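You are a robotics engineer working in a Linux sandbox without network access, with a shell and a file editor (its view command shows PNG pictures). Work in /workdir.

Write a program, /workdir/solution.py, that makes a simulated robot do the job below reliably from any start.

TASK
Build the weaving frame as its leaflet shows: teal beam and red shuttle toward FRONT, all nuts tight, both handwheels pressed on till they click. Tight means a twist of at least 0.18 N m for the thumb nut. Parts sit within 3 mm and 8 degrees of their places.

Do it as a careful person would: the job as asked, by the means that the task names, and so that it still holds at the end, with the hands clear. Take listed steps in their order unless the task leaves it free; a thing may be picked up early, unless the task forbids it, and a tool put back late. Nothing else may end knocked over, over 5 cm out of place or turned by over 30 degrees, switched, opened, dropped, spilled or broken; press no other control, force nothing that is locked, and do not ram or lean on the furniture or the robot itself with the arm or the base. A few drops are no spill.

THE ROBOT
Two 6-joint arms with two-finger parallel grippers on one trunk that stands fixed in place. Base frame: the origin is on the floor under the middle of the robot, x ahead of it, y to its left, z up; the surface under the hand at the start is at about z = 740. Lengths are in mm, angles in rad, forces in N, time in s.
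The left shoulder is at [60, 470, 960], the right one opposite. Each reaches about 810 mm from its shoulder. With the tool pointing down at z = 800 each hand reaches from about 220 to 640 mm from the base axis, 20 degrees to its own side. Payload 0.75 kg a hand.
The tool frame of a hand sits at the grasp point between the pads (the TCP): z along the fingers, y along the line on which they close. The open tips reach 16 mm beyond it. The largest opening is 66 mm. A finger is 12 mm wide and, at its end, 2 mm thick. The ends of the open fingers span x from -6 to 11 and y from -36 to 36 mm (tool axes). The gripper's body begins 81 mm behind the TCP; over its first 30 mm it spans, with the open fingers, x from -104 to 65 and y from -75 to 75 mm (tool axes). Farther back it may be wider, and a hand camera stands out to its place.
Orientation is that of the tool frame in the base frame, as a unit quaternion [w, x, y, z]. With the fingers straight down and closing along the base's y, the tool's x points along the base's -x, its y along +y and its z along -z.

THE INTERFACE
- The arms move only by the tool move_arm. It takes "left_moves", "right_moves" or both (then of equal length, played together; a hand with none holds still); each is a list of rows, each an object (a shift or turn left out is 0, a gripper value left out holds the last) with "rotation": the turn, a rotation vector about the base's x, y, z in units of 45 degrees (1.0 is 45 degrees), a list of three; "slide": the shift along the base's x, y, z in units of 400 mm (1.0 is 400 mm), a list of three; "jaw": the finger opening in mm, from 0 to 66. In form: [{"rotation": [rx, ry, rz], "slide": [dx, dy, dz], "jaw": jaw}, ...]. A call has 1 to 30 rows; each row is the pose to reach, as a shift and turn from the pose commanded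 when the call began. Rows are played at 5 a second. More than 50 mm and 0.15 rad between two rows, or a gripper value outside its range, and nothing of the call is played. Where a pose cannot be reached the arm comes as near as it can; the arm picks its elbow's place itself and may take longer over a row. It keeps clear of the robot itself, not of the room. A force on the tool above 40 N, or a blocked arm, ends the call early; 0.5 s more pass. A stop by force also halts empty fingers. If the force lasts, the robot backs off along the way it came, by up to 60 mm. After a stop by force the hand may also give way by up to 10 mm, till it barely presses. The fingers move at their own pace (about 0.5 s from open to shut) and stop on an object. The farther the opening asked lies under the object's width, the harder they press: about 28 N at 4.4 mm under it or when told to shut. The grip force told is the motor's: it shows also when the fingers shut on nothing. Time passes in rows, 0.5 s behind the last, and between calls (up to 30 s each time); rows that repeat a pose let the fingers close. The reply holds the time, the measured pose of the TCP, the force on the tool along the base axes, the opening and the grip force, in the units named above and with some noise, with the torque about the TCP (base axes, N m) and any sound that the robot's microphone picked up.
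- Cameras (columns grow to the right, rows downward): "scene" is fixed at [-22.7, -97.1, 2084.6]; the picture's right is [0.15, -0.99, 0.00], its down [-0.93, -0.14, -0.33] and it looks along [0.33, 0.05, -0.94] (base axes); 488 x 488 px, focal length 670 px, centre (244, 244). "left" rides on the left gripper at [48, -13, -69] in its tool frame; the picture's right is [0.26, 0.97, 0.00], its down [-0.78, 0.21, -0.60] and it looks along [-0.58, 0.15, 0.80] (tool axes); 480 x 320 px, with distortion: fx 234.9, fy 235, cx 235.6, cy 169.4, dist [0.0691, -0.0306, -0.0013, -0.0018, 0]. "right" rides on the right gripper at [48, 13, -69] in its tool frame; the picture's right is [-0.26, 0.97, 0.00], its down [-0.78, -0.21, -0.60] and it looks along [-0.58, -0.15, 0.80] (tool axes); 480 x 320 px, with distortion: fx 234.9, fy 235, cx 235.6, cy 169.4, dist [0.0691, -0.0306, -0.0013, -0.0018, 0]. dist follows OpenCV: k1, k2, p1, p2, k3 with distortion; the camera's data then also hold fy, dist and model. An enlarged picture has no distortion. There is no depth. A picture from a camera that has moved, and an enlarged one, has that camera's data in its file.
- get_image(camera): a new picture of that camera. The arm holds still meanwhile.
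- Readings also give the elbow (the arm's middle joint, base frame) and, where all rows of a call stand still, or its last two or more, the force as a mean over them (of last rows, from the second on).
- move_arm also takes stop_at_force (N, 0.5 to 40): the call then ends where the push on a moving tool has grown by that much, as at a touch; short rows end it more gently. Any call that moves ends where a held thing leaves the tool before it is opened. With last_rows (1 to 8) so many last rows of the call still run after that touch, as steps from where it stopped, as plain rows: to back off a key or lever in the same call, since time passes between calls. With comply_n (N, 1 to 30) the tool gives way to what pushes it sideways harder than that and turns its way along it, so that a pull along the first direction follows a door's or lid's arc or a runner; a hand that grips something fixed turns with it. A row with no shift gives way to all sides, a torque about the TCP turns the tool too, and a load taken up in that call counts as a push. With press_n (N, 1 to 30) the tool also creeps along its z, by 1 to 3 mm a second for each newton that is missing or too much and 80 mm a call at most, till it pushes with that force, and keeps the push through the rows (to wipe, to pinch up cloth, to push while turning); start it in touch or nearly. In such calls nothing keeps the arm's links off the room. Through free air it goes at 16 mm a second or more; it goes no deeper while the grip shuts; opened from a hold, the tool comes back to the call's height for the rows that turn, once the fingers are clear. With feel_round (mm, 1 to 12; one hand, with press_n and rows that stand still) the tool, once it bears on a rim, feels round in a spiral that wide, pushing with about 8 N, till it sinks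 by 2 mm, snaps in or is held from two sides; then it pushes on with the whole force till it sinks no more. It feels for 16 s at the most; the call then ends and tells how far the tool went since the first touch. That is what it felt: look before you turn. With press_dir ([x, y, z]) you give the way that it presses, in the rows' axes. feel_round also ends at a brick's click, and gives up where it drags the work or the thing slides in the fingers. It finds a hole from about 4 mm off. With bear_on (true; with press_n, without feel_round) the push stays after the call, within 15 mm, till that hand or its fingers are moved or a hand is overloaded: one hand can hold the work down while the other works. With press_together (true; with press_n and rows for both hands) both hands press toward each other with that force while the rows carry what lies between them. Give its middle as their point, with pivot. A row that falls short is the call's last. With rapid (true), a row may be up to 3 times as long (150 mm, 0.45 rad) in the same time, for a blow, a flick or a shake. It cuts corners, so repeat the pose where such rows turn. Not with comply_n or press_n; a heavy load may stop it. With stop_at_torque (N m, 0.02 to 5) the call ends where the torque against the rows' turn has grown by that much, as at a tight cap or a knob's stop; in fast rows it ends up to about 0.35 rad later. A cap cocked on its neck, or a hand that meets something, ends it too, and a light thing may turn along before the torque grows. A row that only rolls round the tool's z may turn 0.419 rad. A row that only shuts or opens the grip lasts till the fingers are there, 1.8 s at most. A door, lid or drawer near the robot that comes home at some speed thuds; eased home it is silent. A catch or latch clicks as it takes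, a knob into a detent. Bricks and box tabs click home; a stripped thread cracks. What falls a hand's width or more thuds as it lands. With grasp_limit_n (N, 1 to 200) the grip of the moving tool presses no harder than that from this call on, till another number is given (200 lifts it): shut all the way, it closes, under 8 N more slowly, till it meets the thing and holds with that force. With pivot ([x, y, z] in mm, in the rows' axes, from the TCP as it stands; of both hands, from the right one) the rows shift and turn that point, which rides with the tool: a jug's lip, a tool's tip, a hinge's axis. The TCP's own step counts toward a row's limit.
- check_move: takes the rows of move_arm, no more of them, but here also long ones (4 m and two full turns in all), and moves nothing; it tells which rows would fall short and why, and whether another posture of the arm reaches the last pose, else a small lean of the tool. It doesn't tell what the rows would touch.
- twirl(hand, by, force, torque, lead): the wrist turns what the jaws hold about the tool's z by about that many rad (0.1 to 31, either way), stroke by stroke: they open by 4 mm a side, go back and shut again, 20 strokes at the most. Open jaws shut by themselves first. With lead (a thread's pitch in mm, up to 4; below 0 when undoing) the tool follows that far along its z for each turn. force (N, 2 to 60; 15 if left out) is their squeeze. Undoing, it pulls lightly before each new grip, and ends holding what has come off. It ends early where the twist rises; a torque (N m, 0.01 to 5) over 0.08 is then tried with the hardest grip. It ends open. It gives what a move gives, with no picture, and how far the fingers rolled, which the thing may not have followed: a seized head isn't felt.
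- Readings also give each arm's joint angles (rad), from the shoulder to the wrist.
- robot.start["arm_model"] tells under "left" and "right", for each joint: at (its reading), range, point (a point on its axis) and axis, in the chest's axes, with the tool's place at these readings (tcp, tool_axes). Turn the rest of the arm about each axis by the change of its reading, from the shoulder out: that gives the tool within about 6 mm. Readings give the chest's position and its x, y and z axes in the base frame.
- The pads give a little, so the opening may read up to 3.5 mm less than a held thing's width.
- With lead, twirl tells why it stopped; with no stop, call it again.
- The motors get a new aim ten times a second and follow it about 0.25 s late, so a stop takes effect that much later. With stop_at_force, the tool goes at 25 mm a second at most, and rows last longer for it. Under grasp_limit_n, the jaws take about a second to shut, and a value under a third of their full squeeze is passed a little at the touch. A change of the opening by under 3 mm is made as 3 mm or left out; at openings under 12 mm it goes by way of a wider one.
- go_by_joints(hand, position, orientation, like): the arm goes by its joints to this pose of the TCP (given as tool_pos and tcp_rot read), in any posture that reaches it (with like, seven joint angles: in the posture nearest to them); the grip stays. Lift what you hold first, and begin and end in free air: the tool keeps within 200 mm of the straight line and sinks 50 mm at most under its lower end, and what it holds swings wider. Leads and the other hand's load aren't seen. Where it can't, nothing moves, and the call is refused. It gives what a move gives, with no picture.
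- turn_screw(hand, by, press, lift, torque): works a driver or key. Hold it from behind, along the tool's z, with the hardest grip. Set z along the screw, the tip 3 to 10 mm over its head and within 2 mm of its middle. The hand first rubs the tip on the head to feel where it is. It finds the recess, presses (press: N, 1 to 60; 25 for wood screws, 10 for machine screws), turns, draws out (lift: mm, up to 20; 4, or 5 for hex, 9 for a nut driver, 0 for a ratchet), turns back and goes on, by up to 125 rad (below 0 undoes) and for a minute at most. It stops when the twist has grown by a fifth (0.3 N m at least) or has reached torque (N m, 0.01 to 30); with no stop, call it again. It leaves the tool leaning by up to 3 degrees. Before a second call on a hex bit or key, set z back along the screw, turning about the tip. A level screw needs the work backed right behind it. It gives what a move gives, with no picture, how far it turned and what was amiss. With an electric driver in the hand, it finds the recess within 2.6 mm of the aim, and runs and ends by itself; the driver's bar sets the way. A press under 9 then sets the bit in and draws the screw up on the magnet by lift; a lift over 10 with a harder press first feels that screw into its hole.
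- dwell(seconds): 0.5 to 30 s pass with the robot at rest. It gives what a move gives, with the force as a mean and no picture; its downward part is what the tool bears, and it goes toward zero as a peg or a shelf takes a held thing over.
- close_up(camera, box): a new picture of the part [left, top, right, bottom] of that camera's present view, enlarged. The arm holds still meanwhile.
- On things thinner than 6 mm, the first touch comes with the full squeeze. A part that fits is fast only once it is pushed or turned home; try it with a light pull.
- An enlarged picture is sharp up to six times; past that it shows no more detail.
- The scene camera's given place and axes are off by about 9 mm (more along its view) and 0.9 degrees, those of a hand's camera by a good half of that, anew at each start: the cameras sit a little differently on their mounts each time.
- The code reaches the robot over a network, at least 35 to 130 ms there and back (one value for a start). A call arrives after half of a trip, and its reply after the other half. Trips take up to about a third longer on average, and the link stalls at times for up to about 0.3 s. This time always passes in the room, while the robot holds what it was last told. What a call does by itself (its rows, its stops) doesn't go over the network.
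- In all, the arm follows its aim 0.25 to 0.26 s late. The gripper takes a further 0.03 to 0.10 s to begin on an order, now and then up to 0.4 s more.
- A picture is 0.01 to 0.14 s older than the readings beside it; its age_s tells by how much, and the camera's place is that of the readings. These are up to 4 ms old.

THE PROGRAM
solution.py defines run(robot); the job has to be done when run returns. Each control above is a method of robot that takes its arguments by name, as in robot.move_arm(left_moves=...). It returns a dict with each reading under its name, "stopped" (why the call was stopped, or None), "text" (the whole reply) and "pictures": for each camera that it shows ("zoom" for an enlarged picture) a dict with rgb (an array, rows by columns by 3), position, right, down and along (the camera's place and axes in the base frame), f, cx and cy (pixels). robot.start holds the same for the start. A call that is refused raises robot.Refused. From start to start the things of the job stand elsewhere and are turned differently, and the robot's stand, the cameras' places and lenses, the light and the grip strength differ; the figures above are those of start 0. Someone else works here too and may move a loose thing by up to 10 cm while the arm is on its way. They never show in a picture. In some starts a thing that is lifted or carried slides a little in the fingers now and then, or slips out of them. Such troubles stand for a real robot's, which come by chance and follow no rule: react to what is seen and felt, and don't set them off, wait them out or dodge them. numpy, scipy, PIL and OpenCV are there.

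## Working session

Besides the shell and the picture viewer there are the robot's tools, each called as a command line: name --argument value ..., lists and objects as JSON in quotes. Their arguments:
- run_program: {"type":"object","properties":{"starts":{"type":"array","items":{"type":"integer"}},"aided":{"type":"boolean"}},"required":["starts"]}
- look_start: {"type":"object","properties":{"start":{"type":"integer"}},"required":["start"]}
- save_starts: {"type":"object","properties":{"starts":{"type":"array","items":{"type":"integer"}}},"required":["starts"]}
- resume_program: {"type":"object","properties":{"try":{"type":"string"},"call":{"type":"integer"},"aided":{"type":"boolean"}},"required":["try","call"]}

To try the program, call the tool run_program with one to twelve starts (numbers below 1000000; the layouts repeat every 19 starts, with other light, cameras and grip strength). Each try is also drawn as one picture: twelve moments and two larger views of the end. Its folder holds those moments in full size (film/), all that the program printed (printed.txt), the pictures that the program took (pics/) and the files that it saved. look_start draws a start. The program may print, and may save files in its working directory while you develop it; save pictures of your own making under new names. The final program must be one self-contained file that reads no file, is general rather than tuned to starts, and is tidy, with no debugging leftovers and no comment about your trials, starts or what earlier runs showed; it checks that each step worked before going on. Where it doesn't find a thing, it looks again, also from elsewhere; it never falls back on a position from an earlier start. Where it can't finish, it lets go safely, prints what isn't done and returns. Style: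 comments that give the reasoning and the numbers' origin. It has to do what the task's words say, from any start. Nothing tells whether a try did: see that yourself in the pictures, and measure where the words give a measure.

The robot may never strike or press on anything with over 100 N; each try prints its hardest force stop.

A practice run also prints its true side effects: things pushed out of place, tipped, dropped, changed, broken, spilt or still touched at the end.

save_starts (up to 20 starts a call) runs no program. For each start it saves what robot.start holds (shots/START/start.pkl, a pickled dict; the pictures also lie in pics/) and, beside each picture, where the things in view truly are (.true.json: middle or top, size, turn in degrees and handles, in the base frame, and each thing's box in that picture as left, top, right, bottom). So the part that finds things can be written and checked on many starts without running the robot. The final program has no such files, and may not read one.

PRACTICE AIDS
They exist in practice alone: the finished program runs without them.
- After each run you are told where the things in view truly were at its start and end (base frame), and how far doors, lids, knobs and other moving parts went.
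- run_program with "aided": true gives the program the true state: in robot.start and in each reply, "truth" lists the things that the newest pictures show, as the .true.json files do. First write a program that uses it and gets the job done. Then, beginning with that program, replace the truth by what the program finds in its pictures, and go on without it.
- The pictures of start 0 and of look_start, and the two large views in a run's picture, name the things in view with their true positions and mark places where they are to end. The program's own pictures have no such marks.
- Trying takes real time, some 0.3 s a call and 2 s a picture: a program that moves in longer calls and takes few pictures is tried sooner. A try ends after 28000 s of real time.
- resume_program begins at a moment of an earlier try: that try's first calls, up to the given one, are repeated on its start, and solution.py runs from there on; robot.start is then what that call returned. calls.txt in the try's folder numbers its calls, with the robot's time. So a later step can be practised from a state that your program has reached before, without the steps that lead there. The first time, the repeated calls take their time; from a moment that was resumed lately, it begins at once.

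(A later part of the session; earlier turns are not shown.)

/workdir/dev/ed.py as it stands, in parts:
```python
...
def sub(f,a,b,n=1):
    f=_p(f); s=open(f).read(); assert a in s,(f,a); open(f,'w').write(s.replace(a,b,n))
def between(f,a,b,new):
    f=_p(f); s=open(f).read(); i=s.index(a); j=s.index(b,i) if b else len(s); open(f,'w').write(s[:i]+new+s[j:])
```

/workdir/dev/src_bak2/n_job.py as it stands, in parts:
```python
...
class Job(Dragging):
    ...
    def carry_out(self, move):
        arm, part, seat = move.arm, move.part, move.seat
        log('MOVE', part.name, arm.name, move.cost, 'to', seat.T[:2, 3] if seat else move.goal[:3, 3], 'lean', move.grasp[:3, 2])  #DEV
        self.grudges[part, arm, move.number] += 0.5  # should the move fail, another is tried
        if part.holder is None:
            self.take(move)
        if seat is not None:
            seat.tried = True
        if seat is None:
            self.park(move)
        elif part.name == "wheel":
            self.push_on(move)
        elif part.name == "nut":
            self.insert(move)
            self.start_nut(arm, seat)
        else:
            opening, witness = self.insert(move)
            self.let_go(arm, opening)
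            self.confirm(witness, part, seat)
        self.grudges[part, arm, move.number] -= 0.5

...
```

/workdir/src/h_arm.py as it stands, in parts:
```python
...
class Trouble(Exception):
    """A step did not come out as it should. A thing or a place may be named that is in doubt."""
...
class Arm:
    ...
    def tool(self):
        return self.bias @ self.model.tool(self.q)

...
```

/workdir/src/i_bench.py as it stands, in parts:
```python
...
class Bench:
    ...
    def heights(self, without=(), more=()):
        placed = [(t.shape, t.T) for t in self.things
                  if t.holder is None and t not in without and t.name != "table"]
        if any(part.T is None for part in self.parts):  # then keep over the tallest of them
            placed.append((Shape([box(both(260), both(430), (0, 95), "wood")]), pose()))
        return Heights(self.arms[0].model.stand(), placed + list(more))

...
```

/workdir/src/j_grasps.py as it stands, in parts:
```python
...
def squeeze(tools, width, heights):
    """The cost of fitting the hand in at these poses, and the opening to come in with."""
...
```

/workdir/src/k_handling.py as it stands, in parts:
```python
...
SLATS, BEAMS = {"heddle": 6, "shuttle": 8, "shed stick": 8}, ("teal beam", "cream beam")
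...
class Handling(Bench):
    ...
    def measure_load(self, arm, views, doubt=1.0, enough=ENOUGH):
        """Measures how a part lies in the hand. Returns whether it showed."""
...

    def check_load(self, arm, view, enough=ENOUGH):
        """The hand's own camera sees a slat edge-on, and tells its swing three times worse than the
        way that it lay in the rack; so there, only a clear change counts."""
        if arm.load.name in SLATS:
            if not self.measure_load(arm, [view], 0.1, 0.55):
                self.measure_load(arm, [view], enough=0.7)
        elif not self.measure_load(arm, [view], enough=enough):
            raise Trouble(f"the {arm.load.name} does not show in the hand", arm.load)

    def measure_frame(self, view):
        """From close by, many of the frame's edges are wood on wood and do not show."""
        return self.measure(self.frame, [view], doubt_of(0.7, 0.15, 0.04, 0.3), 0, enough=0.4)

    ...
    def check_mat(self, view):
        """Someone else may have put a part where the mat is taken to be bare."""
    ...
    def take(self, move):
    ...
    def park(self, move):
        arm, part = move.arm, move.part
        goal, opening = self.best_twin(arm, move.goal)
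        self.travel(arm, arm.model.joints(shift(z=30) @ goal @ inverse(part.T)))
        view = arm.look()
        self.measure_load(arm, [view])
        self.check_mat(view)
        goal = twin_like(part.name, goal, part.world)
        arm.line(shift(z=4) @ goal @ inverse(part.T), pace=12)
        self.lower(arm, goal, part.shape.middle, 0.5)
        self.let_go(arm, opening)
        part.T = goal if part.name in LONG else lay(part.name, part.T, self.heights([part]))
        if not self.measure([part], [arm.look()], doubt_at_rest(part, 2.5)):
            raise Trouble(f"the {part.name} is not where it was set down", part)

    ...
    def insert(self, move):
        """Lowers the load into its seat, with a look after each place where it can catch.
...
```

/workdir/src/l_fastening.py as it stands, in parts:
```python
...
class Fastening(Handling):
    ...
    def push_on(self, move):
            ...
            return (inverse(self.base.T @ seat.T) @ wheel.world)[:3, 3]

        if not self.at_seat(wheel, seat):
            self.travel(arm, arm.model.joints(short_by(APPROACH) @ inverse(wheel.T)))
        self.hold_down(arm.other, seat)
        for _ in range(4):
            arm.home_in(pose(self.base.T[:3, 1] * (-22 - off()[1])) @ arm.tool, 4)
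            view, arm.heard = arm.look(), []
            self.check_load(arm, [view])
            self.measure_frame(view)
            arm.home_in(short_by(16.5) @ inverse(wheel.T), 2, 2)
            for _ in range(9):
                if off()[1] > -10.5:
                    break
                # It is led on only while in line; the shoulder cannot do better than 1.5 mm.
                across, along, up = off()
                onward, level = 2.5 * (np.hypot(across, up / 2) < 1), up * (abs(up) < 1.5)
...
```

```bash
cd /workdir; sed -n 236,277p src/k_handling.py; cat src/n_job.py
```

```text
            for off in (5, 1.3, 0.3, 0.3):
                if off > 1 or size_of(gap(arm.tool @ pose(PINCH), goal @ pose(PINCH)))[0] > 1.3:
                    arm.steer(backed_off(goal, off), PINCH)
            miss = carry(inverse(goal) @ arm.tool, PINCH) - PINCH
            log('  reached', miss)  #DEV
            if np.linalg.norm(miss) < within:
                return
        raise Trouble(f"the fingers did not get round the {thing.name}", thing)

    def take(self, move):
        arm, part = move.arm, move.part
        part.T = planned = part.T @ move.twin
        opening = max(squeeze((part.T @ move.grasp)[None], width, self.heights([part]))[1][0]
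                      for width in (move.width, move.width + 30 * abs(move.skew)))
        self.travel(arm, arm.model.joints(backed_off(part.T @ move.grasp, HOVER)), opening)
        view = arm.look()
        # On the frame a slat shows poorly, but the fingers tell whether it is there.
        perched = self.perch_of(part) is not None and self.measure_frame(view)
        if perched:
            part.T = self.perch_of(part)
        elif not self.measure([part], [view], doubt_at_rest(part)):
            raise Trouble(f"the {part.name} is not where it was", part)
        self.check_mat(view)
        if apart(part.shape, planned, part.T) > 6:
            raise Trouble(f"the {part.name} lies otherwise than planned for")
        self.reach_for(arm, part, move.grasp)
        lying = inverse(arm.tool) @ part.T
        arm.grip(0)
        log('  gripped', arm.opening, move.width)  #DEV
        # The tips may come down on the shuttle's yarn, which is 4.5 mm thicker than its wood.
        if not -4.5 < arm.opening - move.width < 3 + 3 * (part.name == "shuttle"):
            raise Trouble(f"the fingers shut to {arm.opening} mm on the {part.name}", part)
        part.T = slipped(lying, inverse(GRASPS[part.name].poses[move.number]))
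        part.grasp, part.holder, arm.load = move.number, arm, part
        if move.seat is not None:
            move.seat.felt = perched and self.slide_in(arm, part.world, False)
            if move.seat.felt or part.name == "wheel" and self.at_seat(part, move.seat):
                return
        arm.line(shift(z=35) @ arm.tool, pace=12)
        self.check_load(arm, arm.look())

    def release(self, arm, opening):

# ======================================================================================
# The job: the leaflet's steps in their order, and carrying on when one goes wrong.
# ======================================================================================

PATIENCE = 12  # so many steps may fail with no further part getting done


class Job(Dragging):
    def __init__(self, robot):
        super().__init__(robot)
        self.settled = False  # whether the frame stands where it is to stand for the next part

    def places_for(self, part, heights, count):
        """Parking places. They stay the same from plan to plan, so that a relay keeps to its way.
        The base's board serves only if nothing will be built round the part meanwhile."""
        due = [seat.name for seat in self.due]
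        board = self.base.T if part.name in due and due != ["side", "side"] else None
        return parking_places(part.name, heights, board, np.random.default_rng(self.failures), count)

    @property
    def due(self):
        """The seats of the present step that are not done."""
        waiting = [seat for seat in self.seats if not seat.done]
        return [seat for seat in waiting if seat.step == waiting[0].step]

    def best_move(self, relays):
        """The cheapest move toward a due seat, or None. A part in the hand comes first, and
        parts near the frame are used up early, since they hem it in."""
        held = [part for part in self.loose if part.holder is not None]
        moves, places = [], {}
        for part in held or self.loose:
            seats = [seat for seat in self.due if seat.name == part.name and seat.part is None]
            seats = [seat for seat in seats if self.at_seat(part, seat)] or seats
            if not seats:
                continue
            if relays and part.name not in places:
                places[part.name] = self.places_for(part, self.heights(), 50)
            move = plan_move(self, part, seats, *places.get(part.name, ()))
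            moves += [move] * bool(np.isfinite(move.cost))
        return min(moves, default=None, key=lambda move: move.cost + np.linalg.norm(
            move.part.middle - self.base.middle) / 400)

    def clearing_move(self, part, tracks=()):
        """The cheapest move that parks a part away from the frame's tracks, or None."""
        swept = [(self.base.shape, T) for track in tracks for T in track]
        places, prices = self.places_for(part, self.heights([part], swept), 60)
        if not places:
            return None
        prices += [max(280 - abs(T[1, 3]), 0) / 100 for T in places]
        move = plan_move(self, part, [], places, prices)
        return move if np.isfinite(move.cost) else None

    def carry_out(self, move):
        arm, part, seat = move.arm, move.part, move.seat
        log('MOVE', part.name, arm.name, move.cost, 'to', seat.T[:2, 3] if seat else move.goal[:3, 3], 'lean', move.grasp[:3, 2])  #DEV
        self.grudges[part, arm, move.number] += 0.5  # should the move fail, another is tried
        if part.holder is None:
            self.take(move)
        if seat is None:
            self.park(move)
        else:
            seat.tried = True
            self.balks.append((arm, seat, self.base.T))
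            self.fit_in(move)
            self.balks.pop()
        self.grudges[part, arm, move.number] -= 0.5

    def fit_in(self, move):
        if move.part.name == "wheel":
            return self.push_on(move)
        opening, witness = (0, None) if move.seat.felt else self.insert(move)
        if move.part.name == "nut":
            return self.start_nut(move.arm, move.seat)
        self.let_go(move.arm, opening)
        self.confirm(witness, move.part, move.seat)

    def serves_at(self, T, blockers):
        """Whether a due seat can be served with the frame there and those parts out of the way."""
        kept = [part.T for part in self.parts]
        self.put_frame(T)
        for part in blockers:
            part.T = self.spare_pose(part)
        serves = bool(self.best_move(False) or self.best_move(True))
        for part, T in zip(self.parts, kept):
            part.T = T
        return serves

    def spare_pose(self, part):
        """A stand-in for the place where a part will be parked: by the nearer front corner."""
        return shift(*(np.array([-120, np.copysign(320, part.middle[1])]) - part.middle[:2])) @ part.T

    def make_way(self, stuck=(), thorough=False):
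        """No part can go straight to its seat: relays one, clears the way or drags the frame."""
        planner, relay = DragPlanner(self, stuck, 1 if thorough else BERTH), self.best_move(True)
        # A drag ends some 4 mm and 2 degrees off its plan.
        errors = [np.zeros(6)] if thorough else [np.r_[4, 0, 0, 0, 0, yaw] for yaw in both(2 * DEG)]
        for stand in planner.stands(90 if thorough else 30):
            blockers = [part for k, part in enumerate(planner.movable) if stand.blockers & 2 << k]
            if not stand.legs:
                if relay is not None:
                    break
                continue
            heights = self.heights(self.frame + self.aboard + blockers)
            grips = [planner.grip_for(leg, heights) for leg in stand.legs]
            if None in grips or not all(self.serves_at(nudge(stand.T, error), blockers)
                                        for error in errors):
                continue
            tracks = [planner.track(leg) for leg in stand.legs]
            log('PLAN', [(round(t[-1, 0, 3]), round(t[-1, 1, 3]), round(yaw_of(t[-1]) / DEG)) for t in tracks], [p.name for p in blockers], stand.score)  #DEV
            if not blockers:
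                self.settled = len(tracks) == 1
                return self.drag(*grips[0], tracks[0])
            move = next(filter(None, (self.clearing_move(part, tracks) for part in blockers)), None)
            return self.carry_out(move) if move else self.make_way((*stuck, *blockers), thorough)
        if relay is not None:
            self.settled = True
            return self.carry_out(relay)
        if not thorough:
            return self.make_way(stuck, True)
        # A part that seems out of reach may lie otherwise than it is taken to.
        parts = [part for part in self.loose if any(seat.name == part.name for seat in self.due)]
        part = parts[self.failures // 2 % len(parts)]
        raise Trouble(f"no way to bring the {part.name} to its place", part)

    def advance(self):
        for seat in self.due:
            if seat.part is not None:
                return self.tighten(seat)
        move = self.best_move(False) or self.settled and self.best_move(True)
        self.settled = bool(move) and move.seat is None
        return self.carry_out(move) if move else self.make_way()

    def withdraw(self, arm):
        """Frees a hand that is down among the parts, and takes it up. Returns the place
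        where it lost its load, if it did."""
        arm.ease()
        if np.linalg.norm(arm.force) > 8:
            arm.sense()
            arm.ease()
        part, place = arm.load, None
        if part is not None and arm.opening < GRASPS[part.name].widths[part.grasp] - 4.5:
            place = part.middle * (1, 1, 0)
            part.T = part.holder = arm.load = None
        elif part is not None and part.name == "side" and any(
                (np.abs(carry(inverse(self.base.T @ seat.T), part.world[:3, 3])) < (5, 5, 54)).all()
                for seat in self.due):
            self.release(arm, 0)  # deep on its studs, it would take the frame up with it
        for k in range(3):
            if self.heights().clear(arm.tool[None], arm.outline(), 12.0)[0]:
                break
            if arm.load is None and k == 0:
                arm.grip(arm.opening + 8)
            arm.home_in(backed_off(arm.tool, HOVER), 8, 2)
        return place

    def take_stock(self, place, suspect=None):
        """Looks whether the parts round a place are where they were; those that are not, and a
        loose one that keeps giving trouble, count as lost. Returns the view."""
        view = self.look_at(place, 210)
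        for part in self.parts[1:]:
            doubted = part is suspect or part.seat is None and part.T is not None and (
                np.linalg.norm((part.middle - place)[:2]) < 130 and self.perch_of(part) is None)
            if not doubted or part.holder is not None or part.T is None:
                continue
            lost = (part is suspect and part.seat is None
                    and (part.name == "cap" or self.suspicions[part] > 1))
            if not lost and not (view and self.measure([part], [view], doubt_at_rest(part), 6)):
                close = part.name != "cap" and self.look_at(part.middle, 170, 45)
                lost = not (close and self.measure([part], [close], doubt_of(3, 3, 6, 6), 30))
            if lost:
                self.unseat(part)
                part.T = None
        return view

    def recover(self, trouble):
        """Gets the hands clear and brings what is known of the bench up to date."""
        place, suspect = trouble.place, trouble.suspect
        for arm in sorted(self.arms, key=lambda arm: arm.load is None):
            lost = self.withdraw(arm)
            place = place if lost is None else lost
        self.find_frame()
        if suspect is not None and suspect.T is not None and suspect is not self.base:
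            self.suspicions[suspect] += 1
            if suspect.holder is None:
                place = suspect.middle
            elif not self.find_load(suspect.holder) or self.suspicions[suspect] % 2 == 0:
                self.put_down(suspect.holder)  # a new grasp may do better
        if place is None and self.aboard:  # what lies on the frame is apt to shift
            place = self.aboard[0].middle
        view = None if place is None else self.take_stock(place, suspect)
        self.find_all(self.parts, [view] * (view is not None), place)
        for part in self.frame[1:]:
            if not self.at_seat(part, part.seat):
                self.unseat(part)
        for part, seat in itertools.product(self.loose, self.due):
            # A wheel counts only once it has been heard to click, a slat once it was felt to sit.
            if self.perch_of(part) is not None:
                part.T = self.perch_of(part)
            elif (part.name == seat.name != "wheel" and part.holder is None and seat.part is None
                  and self.at_seat(part, seat)):
                self.put_in(part, seat)

    def find_load(self, arm):
        """Looks for a part that has swung far in the fingers, against a plain background."""
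        self.rest(arm)
        view = arm.look()
        if arm.load.name in SLATS and self.measure_load(arm, [view], 0.1, 0.6):
            return True
        return self.measure_load(arm, [view], 2.5)

    def inspect(self):
        """A last look at every part in its seat, from nearer by where it does not show."""
        self.find_frame()
        views = [self.look_at(self.base.middle + EZ * 30, 220, heading) for heading in (-50, 50)]
        views = [view for view in views if view is not None]
        for seat in self.seats:
            if not self.sits(seat.part, seat, views):
                self.confirm(None, seat.part, seat)

    def build(self):
        """Returns whether the frame was finished."""
        trouble, most_done, patience = None, 0, PATIENCE
        for _ in range(200):
            try:
                if not self.surveyed:
                    self.survey()
                elif trouble is not None:
                    self.recover(trouble)
                trouble = None
                checkpoint(self)  #DEV
                if not self.due:
                    self.inspect()
                    return True
                self.advance()
            except (Trouble, ArithmeticError, LookupError, ValueError, self.robot.Refused) as error:
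                print(f"Trouble: {error}.")
                log('TROUBLE', str(error), '' if isinstance(error, Trouble) else __import__('traceback').format_exc())  #DEV
                checkpoint(self)  #DEV
                trouble = error if isinstance(error, Trouble) else Trouble(str(error))
                self.failures += 1
                done = sum(seat.done for seat in self.seats)
                patience = PATIENCE if done > most_done else patience - 1
                most_done = max(most_done, done)
                if patience == 0:
                    break
        return False

    def stand_down(self):
        """Sets down whatever the hands hold, and takes them away from the work."""
        for arm in sorted(self.arms, key=lambda arm: arm.load is not None):
            for step in (self.withdraw, self.put_down, self.rest):
                try:
                    step(arm)
                except Trouble as error:
                    print(f"Trouble: {error}.")

    def put_down(self, arm):
        if arm.load is not None:
            move = self.clearing_move(arm.load)
            if move is None:
                raise Trouble(f"there is no place to set the {arm.load.name} down")
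            self.park(move)


def run(robot):
    job = Job(robot)
    job = Job(_Counted(robot)); _LOG['bench'] = job  #DEV
    job.unfold()
    finished = job.build()
    job.stand_down()
    undone = ", ".join(seat.name for seat in job.seats if not seat.done) or "the last check"
    log('END', finished, undone)  #DEV
    print("The weaving frame is built." if finished else f"Not done: {undone}.")
```

```bash
cd /workdir; cat src/m_dragging.py; cat dev/ed.py
```

```text
# ======================================================================================
# Sliding the frame. Some seats lie beyond either arm, the far nuts nearly always, so a
# hand takes the frame by a side and draws it over the mat. Here places on the mat are
# complex numbers, and a pose is a place and a heading of length one.
# ======================================================================================

HANDLES = [-98.0, -46.5, -15.5, 15.5, 46.5, 98.0]  # places along a side
GYRATION = 125.0  # the lever of the base's friction against turning
GRIP_LEVER = 40.0  # the grip holds 0.6 N m and the frame drags with 9 N; two thirds are used
STRIDE, STRIDES = 10.0, 14
LEAD = 25.0  # the arm is soft: its aim has to be so far ahead before the frame follows
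WRIST_REACH = 585.0  # from the shoulder, with the elbow still well bent
FOOTPRINT = np.array([115 + 86j, -115 + 86j, -115 - 97j, 115 - 97j])  # the wheels included
BERTH = 12.0  # what the frame keeps from everything: three times a drag's usual miss
# A corner sinks once its stud is over the mat's edge, and then it catches on the way back.
STUDS = np.array([complex(*corner) for corner in CORNERS])
CAUGHT = 22.0  # N; a free drag reads 17 at the most, and at 23 the mat comes along
# What a seat that comes within reach is worth, and what it costs to get there.
SEAT_WORTH, DRAG_COST, BLOCKER_COST = 3.5, 2.0, 2.5


def planar(points):
    return points[..., 0] + 1j * points[..., 1]


def spatial(places):
    return np.stack([places.real, places.imag, 0 * places.real], -1)


def on_mat(places, headings):
    """How far each stud stays from the mat's near and far edges, at these poses."""
    studs = np.asarray(places)[..., None] + np.asarray(headings)[..., None] * STUDS
    return MAT_HALF[0] - np.abs(studs.real)


def drag_path(handle, way, share):
    """The base's poses, from its own frame, as a handle draws it with its middle going one
    way and the grip bearing that share of its torque: friction's limit is an ellipsoid."""
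    rate = 0.0
    for _ in range(4):
        torque = share * GRIP_LEVER * np.hypot(1, GYRATION * rate)
        rate = ((handle.conjugate() * way).imag + torque) / GYRATION ** 2 + 1e-9
    headings = np.exp(1j * rate * STRIDE * np.arange(STRIDES + 1) / abs(way + 1j * rate * handle))
    return way * (headings - 1) / (1j * rate), headings


class Stand:
    """A pose of the frame, the drags that lead to it and the loose parts that are in their way."""

    def __init__(self, place, heading, legs, blockers):
        self.place, self.heading, self.legs, self.blockers = place, heading, legs, blockers
        self.T = flat(place.real, place.imag, 0, np.angle(heading))
        self.score = self.serves = None


class DragPlanner:
    def __init__(self, bench, stuck, inset):
        """stuck: the loose parts that cannot be cleared away. inset: how far the studs are to
        stay inside the mat's edges."""
        self.bench, self.to_base, self.inset = bench, inverse(bench.base.T), inset
        self.shoulders = np.array([arm.shoulder for arm in bench.arms])
        self.bare = bench.heights(bench.parts)
        self.framed = bench.heights(bench.loose)
        lying = [part for part in bench.loose if part.holder is None and part not in bench.aboard]
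        self.movable = [part for part in lying if part.name in PARKING and part not in stuck]
        fixed = [solid.corners for solid in SHAPES["mat"].solids[1:]]
        fixed += [carry(part.T, part.shape.corners) for part in lying if part not in self.movable]
        movable = [carry(part.T, part.shape.corners) for part in self.movable]
        # Each obstacle is a few points, marked with a bit: the first for all that is fixed.
        self.points, self.bits = [], []
        for bit, outline in [(1, c) for c in fixed] + [(2 << k, c) for k, c in enumerate(movable)]:
            box_corners = cv2.boxPoints(cv2.minAreaRect(outline[:, :2].astype(np.float32)))
            ring = planar(np.r_[box_corners, box_corners[:1]])
            for a, b in zip(ring, ring[1:]):
                some = np.linspace(a, b, 2 + int(abs(b - a) / (60 if bit == 1 else 25)))[1:]
                self.points += list(some)
                self.bits += [bit] * len(some)
        self.points, self.bits = np.array(self.points), np.array(self.bits + [1] * 3)
        self._list_drags()
        self.seats = [(seat, self._ways_to(seat)) for seat in bench.seats if seat.part is None]

    def wrists(self, tools):
        """For tool poses in the room: the wrists' places on the base, and how far over the
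        mat from a shoulder they may be."""
        points = backed_off(tools, HOVER)[:, :3, 3] - HAND * tools[:, :3, 2]
        rise = points[:, 2] - self.shoulders[0, 2]
        return planar(carry(self.to_base, points)), np.sqrt(WRIST_REACH ** 2 - rise ** 2)

    def _list_drags(self):
        self.handles, paths, wrists, reaches, spots = [], [], [], [], []
        for side in (part for part in self.bench.frame if part.name == "side"):
            heights = self.bench.heights(self.bench.loose + [side])
            for x in HANDLES:
                tools = side.T @ np.array([g[0] for g in grasps_at((x, 0, 33), EY, 20, ASLANT)])
                cost, openings = squeeze(tools, 20, heights)
                wrist, reach = self.wrists(tools)
                reach[np.isinf(cost)] = 0
                for angle, share in itertools.product(range(0, 360, 30), (-1, 0, 1)):
                    self.handles.append((self.to_base @ tools, cost, openings))
                    spots.append(planar(carry(self.to_base @ side.T, (x, 0, 0))))
                    paths.append(drag_path(spots[-1], np.exp(1j * angle * DEG), share))
                    wrists.append(wrist[::2])
                    reaches.append(np.maximum(reach[::2], reach[1::2]))
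        self.paths, self.grips, self.reaches = np.array(paths), np.array(wrists), np.array(reaches)
        self.spots = np.array(spots)

    def _ways_to(self, seat):
        """For each arm: the wrist's places, reaches and costs with which it can serve a seat."""
        bench, grasps = self.bench, GRASPS[seat.name]
        stance = bench.base.T @ seat.last_held
        tools = stance @ grasps.twins @ grasps.poses[:, None]
        setting = holds(None, seat.name, [stance], self.framed, seat.grasps)[0]
        setting += 1.5 * (1 + tools[..., 2, 2])
        parts = [part for part in bench.loose if part.name == seat.name]
        ways = []
        for arm in bench.arms:
            taking = np.full(len(tools), MOVE_COST if seat.name in PARKING else np.inf)
            for part in parts:
                if part.holder is None:
                    taking = np.minimum(taking, holds(arm, seat.name, [part.T], self.bare)[0].min(1))
                elif part.holder is arm:
                    taking[part.grasp] = 0
            cost = (setting + taking[:, None]).ravel()
            order = np.argsort(cost)[:np.isfinite(cost).sum()]
            wrist, reach = self.wrists(tools.reshape(-1, 4, 4)[order])
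            _, first = np.unique(np.round(wrist / 20), return_index=True)
            ways.append((wrist[first], reach[first], cost[order][first]))
        return ways

    def judge(self, places, headings):
        """For poses of the frame: the worth of the seats that can be served there, in their
        order, less a little for how far off the next is; and whether any can be served."""
        worth, count = np.zeros((2, len(places)))
        going = np.ones(len(places), bool)
        shoulders = (planar(self.shoulders)[:, None] - places) / headings
        for _, group in itertools.groupby(self.seats, lambda pair: pair[0].step):
            shorts = []
            for seat, ways in group:
                gain, short = np.zeros(len(places)), np.full(len(places), 400.0)
                for own, other, (wrist, reach, cost) in zip(shoulders, shoulders[::-1], ways):
                    beyond, soft = np.abs(own[:, None] - wrist) - reach, 0
                    if seat.name == "wheel":  # the other hand, leaning, reaches 100 mm farther
                        spot = 15.5 * np.sign(seat.T[0, 3]) + STUD_Y * 1j
                        beyond = np.maximum(beyond, np.abs(other - spot)[:, None] - WRIST_REACH - 70)
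                        soft = softness(planar(seat.T[:3, 3]) - own)[:, None]
                        beyond = np.maximum(beyond, 80 * (soft + 0.15 - self.bench.softest))
                    gains = SEAT_WORTH - cost + beyond.clip(-30) / -60 - 0.5 * np.maximum(soft - 3, 0)
                    gains = np.maximum(gains, 0.5) * (beyond < 0)
                    gain = np.maximum(gain, gains.max(1, initial=0))
                    short = np.minimum(short, beyond.min(1, initial=400))
                worth += gain * going
                count += (short < 0) * going
                shorts.append(np.maximum(short, 0))
            worth -= np.sum(shorts, 0) / 50 * going
            going &= np.max(shorts, 0) == 0
        return worth, count > 0

    def clearances(self, places, headings):
        """How far the frame stays from each obstacle point and each bound, at these poses."""
        points = (self.points - places[..., None]) * headings[..., None].conj()
        points = np.maximum.reduce([points.real - FOOTPRINT[0].real, FOOTPRINT[2].real - points.real,
                                    points.imag - FOOTPRINT[0].imag, FOOTPRINT[2].imag - points.imag])
        corners = (places[..., None] + headings[..., None] * FOOTPRINT).real
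        plate = self.bench.arms[0].model.stand()[0, 3] + PLATE_FRONT
        bounds = [corners.min(-1) - plate, LEAFLET - corners.max(-1),
                  on_mat(places, headings).min(-1) + BERTH - self.inset]
        return np.concatenate([points, np.stack(bounds, -1)], -1)

    def follow_on(self, stand):
        """The poses that one more drag leads to: places, headings, blockers, drags, strides."""
        places = stand.place + stand.heading * self.paths[:, 0]
        headings = stand.heading * self.paths[:, 1]
        able = np.zeros(places.shape, bool)
        for arm, shoulder in zip(self.bench.arms, planar(self.shoulders)):
            apart_ = np.abs(((shoulder - places) / headings)[..., None] - self.grips[:, None])
            within = np.logical_and.accumulate(apart_ < self.reaches[:, None], 1).any(2)
            able |= within & (arm.load is None)
        # With the tool upright, the plate keeps a hand's aim some 235 mm ahead of the robot.
        hands = places + headings * self.spots[:, None]
        aims = spatial(hands + LEAD / STRIDE * np.diff(hands, prepend=hands[:, :1]))
        able &= carry(inverse(self.bench.arms[0].model.stand()), aims)[..., 0] > 235
        if not stand.legs:
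            # The next drag shuns the handles that have just failed. A corner that has sunk can
            # be lifted back only from near by.
            for spot in self.bench.bad_handles[-2:]:
                able &= np.abs(self.spots - planar(spot))[:, None] > 10
            room = on_mat(stand.place, stand.heading)
            able &= (np.abs(self.spots - STUDS[room.argmin()])[:, None] < 85) | (room.min() > 0)
        # Where the frame has less than its berth already, it at least comes no nearer.
        least = np.minimum(self.clearances(np.array(stand.place), np.array(stand.heading)) - 0.5, BERTH)
        bits = np.ones(places.shape, int)
        fouled = self.clearances(places[able], headings[able]) < least
        bits[able] = np.bitwise_or.reduce(self.bits * fouled, -1)
        bits[:, 0] = stand.blockers
        bits = np.bitwise_or.accumulate(bits, 1)
        drags, strides = np.nonzero((bits & 1 == 0) & (np.arange(STRIDES + 1) > 2))
        return places[drags, strides], headings[drags, strides], bits[drags, strides], drags, strides

    def stands(self, width, depth=5):
        """Poses worth going to, best first, from a beam search over drags."""
        base = self.bench.base.T
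        front = [Stand(planar(base[:3, 3]), np.exp(1j * yaw_of(base)), [], 0)]
        worth, serves = self.judge(np.array([front[0].place]), np.array([front[0].heading]))
        front[0].score, front[0].serves = worth[0], serves[0]
        found = list(front)
        for level in range(1, depth + 1) if len(self.paths) else ():
            ends = [self.follow_on(stand) for stand in front]
            if not ends:
                break
            parents = np.repeat(np.arange(len(front)), [len(end[0]) for end in ends])
            places, headings, bits, drags, strides = (np.concatenate(c) for c in zip(*ends))
            cost = DRAG_COST * level + 0.02 * strides + BLOCKER_COST * sum(
                bits >> k & 1 for k in range(1, len(self.movable) + 1))
            order = thinned(places, headings, cost, 8.0)
            worth, serves = self.judge(places[order], headings[order])
            score, before, front = worth - cost[order], front, []
            picks = thinned(places[order], headings[order], -score, 25.0)[:width]
            for k, value, good in zip(order[picks], score[picks], serves[picks]):
                parent = before[parents[k]]
                front.append(Stand(places[k], headings[k],
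                                   parent.legs + [(parent, drags[k], strides[k])], bits[k]))
                front[-1].score, front[-1].serves = value, good
            found += front
        return sorted((stand for stand in found if stand.serves), key=lambda stand: -stand.score)

    def track(self, leg):
        """The base's poses along a drag."""
        stand, drag, strides = leg
        return stand.T @ np.array([flat(p.real, p.imag, 0, np.angle(h))
                                   for p, h in self.paths[drag].T[:strides + 1]])

    def grip_for(self, leg, heights):
        """The best arm, grasp (in the base's frame) and opening for a drag, or None."""
        track, (grasps, price, openings) = self.track(leg), self.handles[leg[1]]
        tools = track[:, None] @ grasps
        led = tools[-1:].copy()
        led[..., :3, 3] += LEAD / STRIDE * (tools[-1] - tools[-2])[:, :3, 3]
        tools = np.r_[tools, led].reshape(-1, 4, 4)
        clear = heights.clear(tools, np.r_[BODY_SKIN, finger_points(38)], 6.0)
        clear[-len(grasps):] = True
        choices = []
        for arm in (arm for arm in self.bench.arms if arm.load is None):
            cost = np.where(clear, strain(arm, tools), np.inf).reshape(-1, len(grasps)).max(0) + price
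            rolls = arm.model.joints(tools)[:, 5].reshape(-1, len(grasps))
            cost[np.ptp(rolls, axis=0) > np.pi] = np.inf
            choices += [(cost.min(), arm, grasps[cost.argmin()], openings[cost.argmin()])]
        best = min(choices, key=lambda choice: choice[0])
        return best[1:] if np.isfinite(best[0]) else None


def thinned(places, headings, cost, cell):
    """The cheapest pose in each cell of so many mm, cheapest first."""
    order = np.argsort(cost)
    cells = np.rint(np.c_[places.real, places.imag, 120 * np.angle(headings)][order] / cell)
    return order[np.sort(np.unique(cells @ (1e6, 1e3, 1), return_index=True)[1])]


class Dragging(Fastening):
    def drag(self, arm, grasp, opening, track):
        """Takes the frame by a side and draws it along a track of poses."""
        self.travel(arm, arm.model.joints(backed_off(self.base.T @ grasp, HOVER)), opening)
        view = arm.look()
        if not self.measure_frame(view):
            raise Trouble("the frame is not where it was", self.base)
        self.check_mat(view)
        self.bad_handles.append(carry(grasp, PINCH))
        self.reach_for(arm, self.base, grasp)
        arm.grip(0)
        width = arm.opening
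        if abs(width - 19.5) > 3:
            raise Trouble(f"the fingers shut to {width} mm on the frame", self.base)

        def hand():
            """The fingertips' place and the heading of their closing line."""
            return flat(*carry(arm.tool, PINCH), np.arctan2(arm.tool[1, 1], arm.tool[0, 1]))

        held = inverse(self.base.T) @ hand()
        marks = track @ held
        for _ in range(len(marks) + 12):
            # The aim is led on by whatever is missing to the next mark.
            misses = gap(hand(), marks)
            nearest = np.linalg.norm(misses[:, :2], axis=1).argmin()
            step = misses[min(nearest + 1, len(marks) - 1)] * (1, 1, 0, 0, 0, 1)
            pull, T = np.linalg.norm(arm.force[:2]), hand() @ inverse(held)
            log('   drag', nearest, step[[0, 1, 5]] * [1, 1, 1e3], arm.force, arm.torque[2], arm.opening, misses[0, 2])  #DEV
            if arm.opening > width + 2 or pull > CAUGHT or np.linalg.norm(step[:2]) < 3:
                break
            # It is neither lifted nor pressed down, unless it sticks at the mat's edge.
            at_edge = on_mat(planar(T[:3, 3]), np.exp(1j * yaw_of(T))).min() < 8
            if pull > 15 and at_edge and misses[0, 2] > -5:
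                step = 0.25 * step + (0, 0, 4, 0, 0, 0)
            else:
                step[2] = np.clip(0.4 * arm.force[2] - 0.4, -2, 2)
            tool = inverse(arm.bias) @ nudge(hand(), 0.9 * step) @ inverse(hand()) @ arm.tool
            change = arm.model.joints(tool) - arm.q
            if arm.spare(arm.aim + change) < -0.02 or arm.jog(change, 2)["stopped"]:
                break
        arm.ease()
        T = hand() @ inverse(held)
        self.put_frame(flat(*T[:2, 3], 0, yaw_of(T)))
        log('  dragged', gap(track[-1], self.base.T)[[0, 1, 5]] * [1, 1, 1e3])  #DEV
        self.let_go(arm, opening)
        self.measure(self.frame, [arm.look()], doubt_of(2, 0.15, 0.04, 2))
        self.find_frame(arm)
        log('  measured', gap(track[-1], self.base.T)[[0, 1, 5]] * [1, 1, 1e3])  #DEV
        missing, whole = (apart(self.base.shape, T, track[-1]) for T in (self.base.T, track[0]))
        if missing > max(0.6 * whole, 20):
            raise Trouble("the frame does not follow the hand")
        self.bad_handles.clear()
def _p(f): return f if f.startswith('/') else '/workdir/src/'+f+('' if f.endswith('.py') else '.py')
def sub(f,a,b,n=1):
    f=_p(f); s=open(f).read(); assert a in s,(f,a); open(f,'w').write(s.replace(a,b,n))
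def between(f,a,b,new):
    f=_p(f); s=open(f).read(); i=s.index(a); j=s.index(b,i) if b else len(s); open(f,'w').write(s[:i]+new+s[j:])
```

```bash
cd /workdir/dev; cat > /tmp/x.py <<'E'
from ed import *
between('k_handling','    def check_load(self','    def measure_frame(self','''    def sees_load(self, arm, view):
        """Measures the load anew, and returns whether it shows. The hand's own camera sees a slat
        edge-on, and tells its swing three times worse than the way that it lay in the rack; so
        there, only a clear change counts."""
        if arm.load.name not in SLATS:
            return self.measure_load(arm, [view])
        if not self.measure_load(arm, [view], 0.1, 0.55):
            self.measure_load(arm, [view], enough=0.7)
        return True

    def check_load(self, arm, view):
        if not self.sees_load(arm, view):
            raise Trouble(f"the {arm.load.name} does not show in the hand", arm.load)

''')
sub('k_handling','''        self.measure_load(arm, [view])
        self.check_mat(view)
        goal = twin_like''','''        self.sees_load(arm, view)
        self.check_mat(view)
        goal = twin_like''')
sub('l_fastening','self.check_load(arm, [view])','self.check_load(arm, view)')
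sub('n_job','''        if part.holder is None:
            self.take(move)
''','''        if seat is not None:
            seat.felt = False
        if part.holder is None:
            self.take(move)
''')
sub('n_job','''        opening, witness = (0, None) if move.seat.felt else self.insert(move)
''','''        if move.seat.felt:
            opening, witness = squeeze(move.arm.tool[None], move.width, self.heights())[1][0], None
        else:
            opening, witness = self.insert(move)
''')
E
PYTHONPATH=. python /tmp/x.py; cd ..; cat src/h_arm.py; grep -n "def squeeze" -A22 src/j_grasps.py; grep -n "class Seat" -A22 src/*.py | cut -d- -f3-
```

```text
# ======================================================================================
# Moving an arm. Paths are lists of joint readings, one for each row of move_arm.
# ======================================================================================

# The arm model's ranges, less room for slack and zero errors; these limits also keep elbow and
# wrist from going straight, where the controller loses its way.
SAFE_LOW = np.array([-1.5, -1.5, 0.45, -2.0, 0.35, -2.98])
SAFE_HIGH = np.array([2.2, 1.19, 2.9, 2.0, 2.1, 2.98])
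# The controller keeps the hand 29 mm off the edge (x, z) of the arms' plate, by check_move.
PLATE_EDGE, PLATE_MARGIN = np.array([152.0, 831.0]), 31.0
HAND_CORNERS = np.r_[BODY.corners, list(itertools.product((-2, 8), both(35), [FINGER_TIP]))]
# N m for each rad that a joint's aim leads, from the forces read with the hand held fast.
STIFFNESS = np.array([83.0, 240.0, 245.0, 50.0, 100.0, 30.0])
RUB = 4.0  # N; the frame slides at 9
WIDEST = 66.0
WHOLE_PICTURE = [0, 0, 480, 320]
# In some postures an arm is a millimetre or two off its calibration.
POSTURE_DOUBT = np.diag([0.8 ** 2] * 3 + [0.002 ** 2] * 3)


def slack(q):
    """A joint sags under the arm's weight and sticks till its aim is well ahead. The lead
    (aim less reading) at the middle of that band and the band's half width, as measured
    by reversing each joint in many postures."""
    return (np.array([0, -12 - 13 * q[1], -9.5, 8 * q[3], 0, 0]) / 1000,
            np.array([4.3, 9.5 + 6.5 * q[1], 8.5, 3, 2.4, 6]) / 1000)


class Trouble(Exception):
    """A step did not come out as it should. A thing or a place may be named that is in doubt."""

    def __init__(self, message, suspect=None, place=None):
        super().__init__(message)
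        self.suspect, self.place = suspect, place


class Arm:
    def __init__(self, robot, name):
        self.robot, self.name = robot, name
        self.side = 1 if name == "left" else -1
        self.model = Calibration(self.side, pose())  # in the robot's frame, till the mat is found
        self.other = self.load = self.tint = None
        self.heard = []
        self.bias = pose()  # what the last picture added to the calibration, for moves near by
        self.read(robot.start)
        self.aim = self.q + slack(self.q)[0]  # the robot does not tell it, so it is reckoned

    def read(self, reply):
        # The robot lists a dummy third joint. Its angles come in steps of 1.5 mrad; the
        # tool's place comes in steps of 0.1 mm, and refines them.
        q = np.delete(np.array(reply[self.name + "_joint angles"], float), 2)
        rotation = Rotation.from_quat(np.roll(reply[self.name + "_tcp_rot"], -1)).as_matrix()
        T = links(self.side, q)[3]
        slopes = gap(T, links(self.side, q + 1e-5 * np.eye(6))[3]) / 1e-5
        weighted = slopes / np.repeat([0.05, 0.0006], 3) ** 2
        self.q = q + np.linalg.solve(weighted @ slopes.T + np.eye(6) / 0.0005 ** 2,
                                     weighted @ gap(T, pose(reply[self.name + "_tool_pos"], rotation)))
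        self.opening = reply[self.name + "_width"]
        self.force, self.torque = (self.model.stand()[:3, :3] @ reply[self.name + key]
                                   for key in ("_ft_force", "_wrist_torque"))

    def sense(self):
        """After a stop, the robot has moved its aim. The force and the torque that it reads
        come from the motors, and so tell how far each aim leads."""
        self.aim = self.q + slack(self.q)[0] - self.leads(np.zeros(3), self.force, self.torque)

    def slopes(self, point):
        """How a point of the tool frame shifts, and the tool turns, with each joint."""
        tools = self.bias @ self.model.tool(np.r_[[self.q], self.q + 1e-5 * np.eye(6)]) @ pose(point)
        return gap(tools[0], tools[1:]).T / 1e-5

    def leads(self, point, force, torque=np.zeros(3)):
        """The joints are springs: how far their aims have to lead, so that a point of the tool
        frame pushes with that force, and in no other direction."""
        slopes = self.slopes(point)
        return (force @ slopes[:3] / 1000 + torque @ slopes[3:]) / STIFFNESS

    @property
    def tool(self):
        return self.bias @ self.model.tool(self.q)

    @property
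    def shoulder(self):
        return carry(self.model.stand(), SHOULDER * (1, self.side, 1))

    def spare(self, q):
        """How far these readings stay inside the arm's limits, in rad. Toward the plate that
        carries the arms, 150 mm count as one."""
        _, elbow, wrist, tool = links(self.side, q)
        forearm = carry(self.model.stand(), np.linspace(elbow[..., :3, 3], wrist[..., :3, 3], 6))
        fouls = ((forearm[..., 0] > CUPBOARD[0] - 20) & (forearm[..., 1] < CUPBOARD[1] + 20)).any(0)
        hand = HAND_CORNERS @ tool[..., [0, 2], :3].swapaxes(-1, -2) + tool[..., None, [0, 2], 3]
        off_plate = np.linalg.norm((hand - PLATE_EDGE).clip(0), axis=-1).min(-1) - PLATE_MARGIN
        return np.minimum(np.minimum(q - SAFE_LOW, SAFE_HIGH - q).min(-1), off_plate / 150) - 9 * fouls

    def reaches(self, poses):
        return self.spare(self.model.joints(poses))

    def outline(self):
        """Points on the hand and its load, in the tool frame."""
        parts = [BODY_SKIN, finger_points(self.opening)]
        if self.load is not None:
            parts.append(carry(self.load.T, SKINS[self.load.name]))
        return np.concatenate(parts)

    def off_other(self, poses, points):
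        """How near these points of the tool frame come to the other hand, at each pose."""
        T = inverse(self.other.tool) @ poses
        moved = points[::3] @ T[:, :3, :3].swapaxes(1, 2) + T[:, None, :3, 3]
        beyond = [np.maximum(solid.corners.min(0) - moved, moved - solid.corners.max(0)).clip(0)
                  for solid in BODY.solids + fingers_shape(self.other.opening).solids]
        return np.linalg.norm(beyond, axis=-1).min((0, 2))

    def off_other_arm(self, q):
        """How near the middle lines of the two forearms and wrists come, at these readings."""
        def spine(arm, q):
            _, elbow, wrist, tool = (T[..., :3, 3] for T in links(arm.side, q))
            return np.r_[np.linspace(elbow, wrist, 5), np.linspace(wrist, tool, 5)[1:3]]

        between = spine(self, q)[:, :, None] - spine(self.other, self.other.q)
        return np.linalg.norm(between, axis=3).min((0, 2))

    def riders(self, tool):
        riders = [(Thing("fingers", fingers_shape(self.opening)), tool)]
        return riders + ([] if self.load is None else [(self.load, tool @ self.load.T)])

    def rows(self, aims, jaw=None):
        steps = gap(links(self.side, self.aim)[3], links(self.side, np.array(aims))[3])
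        self.aim = aims[-1]
        grip = {} if jaw is None else {"jaw": float(np.clip(jaw, 0, WIDEST))}
        return [{"slide": list(step[:3] / 400), "rotation": list(step[3:] / (np.pi / 4)), **grip}
                for step in steps]

    def listen(self, reply):
        for line in reply["text"].splitlines():
            if line.startswith("heard"):
                self.heard += re.findall("snap|click|pop", line)
        return reply

    def note(self, reply):
        """Takes in a reply's readings for both arms."""
        for arm in (self, self.other):
            arm.read(reply)
        return self.listen(reply)

    def play(self, aims, jaw=None, others=(), **options):
        """Runs through these aims, in as many calls as it takes, unless a call is stopped.
        The other arm's aims, if there are any, are played together with them."""
        arms = {self: aims, self.other: others} if len(others) else {self: aims}
        for first in range(0, len(aims), 30):
            before = {arm: arm.aim for arm in arms}
            rows = {arm.name + "_moves": arm.rows(some[first:first + 30], jaw)
                    for arm, some in arms.items()}
            try:
                reply = self.note(self.robot.move_arm(**rows, **options))
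            except self.robot.Refused as refusal:
                for arm in arms:
                    arm.aim = before[arm]
                raise Trouble(f"a move was refused: {refusal}") from None
            if reply["stopped"] or "out of reach" in reply["text"]:
                for arm in arms:
                    arm.sense()
            if reply["stopped"]:
                break
        return reply

    def aims(self, path, edge=None):
        """Aims for a path: each joint is led to the edge of its band, the way it is going.
        Also returns the edges at the end."""
        middle, half = slack(self.q)
        edge = (self.aim - self.q - middle) / half if edge is None else edge
        edge, last, aims = np.clip(edge, -1, 1), self.q, []
        for q in path:
            edge, last = np.clip(edge + (q - last) / 0.003, -1, 1), q
            middle, half = slack(q)
            aims.append(q + middle + edge * half)
        return aims, edge

    def follow(self, path, jaw=None):
        """Runs a path through free air."""
        (aims, edge), start = self.aims(path), self.q
        # An arm that has been pushed away may stand more than a row's length off its aim.
        aims[:1] = np.linspace(self.aim, aims[0], 2 + int(np.abs(aims[0] - self.aim).max() / 0.07))[1:]
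        reply = self.play(aims, jaw)
        # Near full stretch, the controller falls behind its rows.
        behind = size_of(gap(links(self.side, self.q)[3], links(self.side, path[-1])[3]))[0]
        if not reply["stopped"] and behind > 5:
            log('   lagging', gap(self.tool, self.bias @ self.model.tool(path[-1])) * [1, 1, 1, 1e3, 1e3, 1e3], self.q)  #DEV
            reply = self.play([self.aim] * 5)
        if not reply["stopped"] and np.linalg.norm(self.force * (1, 1, 2)) < 16:
            # A joint that has come along freely is at its band's edge; that corrects the reckoning.
            middle, half = slack(self.q)
            self.aim = np.where(np.abs(self.q - start) > 0.006, self.q + middle + edge * half, self.aim)
        log('   follow', self.name, len(path), gap(self.tool, self.bias @ self.model.tool(path[-1])) * [1, 1, 1, 1e3, 1e3, 1e3], self.force)  #DEV
        return reply

    def paced(self, knots, pace):
        """A path through joint knots, eased at both ends. pace: mm a row at the most; a turn
        of 0.1 rad counts as 36 mm, which keeps rows within 50 mm and 0.15 rad."""
        knots = np.array([self.q] + list(knots))
        fine = np.concatenate([np.linspace(a, b, 2 + int(np.abs(b - a).max() / 0.03))[1:]
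                               for a, b in zip(knots, knots[1:])])
        fine = np.r_[[self.q], fine]
        tools = links(self.side, fine)[3]
        steps = gap(tools[:-1], tools[1:])
        lengths = np.maximum(np.linalg.norm(steps[:, :3], axis=1),
                             360 * np.linalg.norm(steps[:, 3:], axis=1)) + 1e-9
        way = np.r_[0, np.cumsum(lengths)]
        count = int(np.ceil(way[-1] / pace)) + 2 * (way[-1] > 12)
        speeds = np.minimum(np.minimum(np.arange(count) + 1, count - np.arange(count)) / 2.5, 1)
        marks = np.cumsum(speeds) / speeds.sum() * way[-1]
        return np.stack([np.interp(marks, way, column) for column in fine.T], 1)

    def straight(self, *poses):
        """Joint knots along straight lines through these tool poses."""
        knots = []
        for start, end in zip((self.tool,) + poses, poses):
            step = gap(start, end)
            shares = np.linspace(0, 1, 2 + int(max(size_of(step)) / 8))[1:]
            knots += [nudge(start, step * share) for share in shares]
        return self.model.joints(inverse(self.bias) @ np.array(knots))

    def line(self, *poses, pace=20.0):
        return self.follow(self.paced(self.straight(*poses), pace))

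    def jog(self, change, rows=1):
        """Adds to the aim of each joint."""
        return self.play(np.linspace(self.aim, self.aim + change, rows + 1)[1:])

    @property
    def rolled(self):
        """The hand's turn about its own axis, clockwise as seen from behind."""
        return -self.side * self.q[5]

    def roll(self, by):
        return self.jog(-self.side * by * np.eye(6)[5], int(abs(by) / 0.4) + 1)

    def ease(self):
        """Takes the aim back to where the arm is, so that it stops pushing."""
        change = self.q + slack(self.q)[0] - self.aim
        return self.jog(change, 3 + int(np.abs(change).max() / 0.04))

    def home_in(self, T, within=2.5, tries=4):
        """Corrects the pose till the readings put the tool that near. Returns the miss."""
        for _ in range(tries):
            far, turned = size_of(gap(self.tool, T))
            if far < within and turned < within / 2:
                break
            self.line(T)
        return size_of(gap(self.tool, T))[0]

    def fine(self, point, steps):
        """Joint changes that shift a point of the tool frame, and turn the tool about the
        upright, by steps of (x, y, z, turn). Waist and elbow stick within 3 to 4 mm, so they
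        are left alone: the shoulder sets the height, and the light wrist does the rest."""
        free = np.eye(6)[[1, 3, 4, 5]]
        return steps @ np.linalg.inv(self.slopes(point)[[0, 1, 2, 5]] @ free.T).T @ free

    def steer(self, T, point, rise=False):
        """One fine step that brings a point of the tool frame, and the tool's turn about the
        upright, to where they are at pose T."""
        miss = gap(self.tool @ pose(point), T @ pose(point))[[0, 1, 2, 5]]
        log('   steer', gap(self.tool @ pose(point), T @ pose(point)) * [1, 1, 1, 1e3, 1e3, 1e3], 1e3 * (self.aim - self.q), self.force)  #DEV
        miss[2] = miss[2] if rise else min(miss[2], 0)
        change = self.fine(point, miss * (0.7, 0.7, 0.8, 0.7))  # the wrist creeps on a little
        # To reverse, the shoulder's aim has to cross its whole band first.
        middle, half = slack(self.q)
        lead, way = (self.aim - self.q - middle)[1], -np.sign(miss[2])
        if lead * way < 0 and abs(miss[2]) > 0.1:
            change[1] += 0.8 * way * half[1] - lead
        return self.jog(change)

    def rub(self, start, point, way, steps, onward):
        """Pushes the load lightly that way, while a point of the tool frame goes through steps of
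        (x, y, z, turn) from where it is at these readings. onward: where each step is heading."""
        middle, half = slack(start)
        edges = np.clip(self.fine(point, np.c_[onward + 0.6 * way, 0 * steps[:, 0]]) / 0.0006, -1, 1)
        # The soft arm would only bend, were it not led on against the load's friction.
        forces = RUB * (way + 0.25 * onward / np.linalg.norm(onward, axis=1, keepdims=True).clip(1))
        self.play(start + self.fine(point, steps) + middle + edges * half + self.leads(point, forces))

    def feel_in(self, point, way, wag=0.0, calls=3):
        """The load stands on the rim of its hole or slot. Rubs a point of the tool frame round in
        a spiral, its turns 0.7 mm apart, till it sinks that way. With wag, it also turns to and
        fro by so many rad for each mm. Returns whether it sank."""
        start, spot = self.q, carry(self.tool, point)
        across = unit(np.cross(way, (1, 1, 1)))
        across = np.array([across, np.cross(way, across)])
        for turns in np.linspace(0, 6, 73)[1:].reshape(3, -1, 1)[:calls]:
            angles, radii = 2 * np.pi * turns, 0.7 * turns
            steps = np.c_[radii * np.c_[np.cos(angles), np.sin(angles)] @ across,
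                          wag * radii * np.sin(0.63 * angles)]
            self.rub(start, point, way, steps, radii * np.c_[-np.sin(angles), np.cos(angles)] @ across)
            sunk = (carry(self.tool, point) - spot) @ way > 2.5
            log('  rubbed', radii[-1], carry(self.tool, point) - spot, steps[-1], self.force)  #DEV
            if sunk:
                break
        self.ease()
        return sunk

    def slide(self, point, by, drop):
        """Rubs the load along whatever it stands on, 2 mm a call, till it has gone so far or sunk
        so far. Returns whether it was held back first: then the hand lags or is levered up."""
        start, spot, calls = self.q, carry(self.tool, point), int(np.linalg.norm(by) / 2) + 1
        for shares in np.linspace(0, 1, 4 * calls + 1)[1:].reshape(calls, 4, 1):
            self.rub(start, point, -EZ, shares * np.r_[by, 0], by + 0 * shares)
            gone = carry(self.tool, point) - spot
            held = gone[2] > 1 or np.linalg.norm((shares[-1] * by - gone)[:2]) > 4.5
            log('   sliding', shares[-1] * by, gone, self.force)  #DEV
            if held or gone[2] < -drop:
                break
        log('  slid', by, gone, held, self.force)  #DEV
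        self.ease()
        return held

    def grip(self, opening):
        return self.play([self.aim], jaw=opening)

    def shoot(self, box=WHOLE_PICTURE):
        """An enlarged picture has no distortion, so even the whole view is taken as one."""
        return self.listen(self.robot.close_up(camera=self.name, box=list(box)))["pictures"]["zoom"]

    def look(self, picture=None):
        """A view from where the hand is, placed by the mat's grid where it shows. Every
        such view also improves the arm's calibration."""
        picture = self.shoot() if picture is None else picture
        # The camera's given pose is finer than the joint readings, which are rounded.
        self.q = joints_for(self.side, camera_pose(picture) @ inverse(nominal_mount(self.side)))
        view = View(picture, self.model.camera(self.q), self.tint)
        self.tint, expected = view.tint, view.T
        spread = self.model.camera_doubt(self.q)
        unsure = np.trace(spread[:3, :3]) > 2.0 ** 2  # then it may be half a cell off
        doubt = trace_grid(view, 25 * spread) if np.trace(spread[3:, 3:]) < 0.012 ** 2 else None
        if doubt is None and unsure:
            view.T = guess_from_grid(view)
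            doubt = trace_grid(view, np.diag([10.0 ** 2] * 3 + [0.05 ** 2] * 3))
        if doubt is not None and unsure:
            count_cells(view, expected, spread + doubt)
        miss = gap(expected, view.T)
        view.placed = doubt is not None and miss @ np.linalg.solve(spread + doubt, miss) < 120
        if view.placed:
            self.model.learn(self.q, view.T, doubt)
            expected = self.model.camera(self.q)
            share = POSTURE_DOUBT @ np.linalg.inv(POSTURE_DOUBT + doubt)
            self.bias = nudge(expected, share @ gap(expected, view.T)) @ inverse(expected)
        view.T = self.bias @ self.model.camera(self.q)
        view.riders = self.riders(self.tool) + self.other.riders(self.other.tool)
        view.riders.append((Thing("body", BODY), self.other.tool))
        log('look', self.name, view.placed, np.round(miss * [1, 1, 1, 1e3, 1e3, 1e3], 1), doubt is not None and round(float(miss @ np.linalg.solve(spread + doubt, miss))), np.trace(spread[:3, :3]) ** .5, view=view)  #DEV
        return view
103:def squeeze(tools, width, heights):
104-    """The cost of fitting the hand in at these poses, and the opening to come in with."""
105-    cost, opening = np.full(len(tools), np.inf), np.zeros(len(tools))
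106-    left = np.flatnonzero(heights.clear(tools, BODY_SKIN, 6.0))
107-    for play, margin, price in PLAYS:
108-        wide = min(width + 2 * play, WIDEST)
109-        fits = heights.clear(tools[left], finger_points(wide), margin)
110-        cost[left[fits]], opening[left[fits]] = price, wide
111-        left = left[~fits]
112-    return cost, opening
113-
114-
115-def bearable(arm, tools, heights):
116-    """The plan's margins are there to take up what a load lies off its intended grasp.
117-    Whether these true tool poses stay within them."""
118-    return (arm.reaches(tools) > -0.03) & heights.clear(tools, BODY_SKIN, 0.8)
119-
120-
121-def holds(arm, name, stances, heights, wanted=True):
122-    """The cost of holding a part at each stance, by each grasp, as each of its twins.
123-    Without an arm, only the hand is considered."""
124-    grasps = GRASPS[name]
125-    tools = np.array(stances)[:, None, None] @ (grasps.twins @ grasps.poses[:, None])
src/j_grasps.py:171:class Seat:
    def __init__(self, step, name, T):
        self.step, self.name, self.T = step, name, T
        self.part, self.tried = None, False
        self.done = False  # a nut has to be tight as well
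        self.felt = False  # whether a slat was taken anew, and felt to be between the sides

    @property
    def last_held(self):
        """The part's pose when the hand lets go, in the base's frame."""
        return shift(z=LET_GO.get(self.name, 0)) @ self.T

    @property
    def grasps(self):
        """Which grasps will do: a nut is turned about the tool's own axis, and a wheel is
        pushed from behind."""
        poses = GRASPS[self.name].poses
        if self.name == "nut":
            return np.arange(len(poses)) == len(poses) - 1
        return (poses[:, 1, 2] > 0.2) | (self.name != "wheel")


def skewed(part, angle):
```

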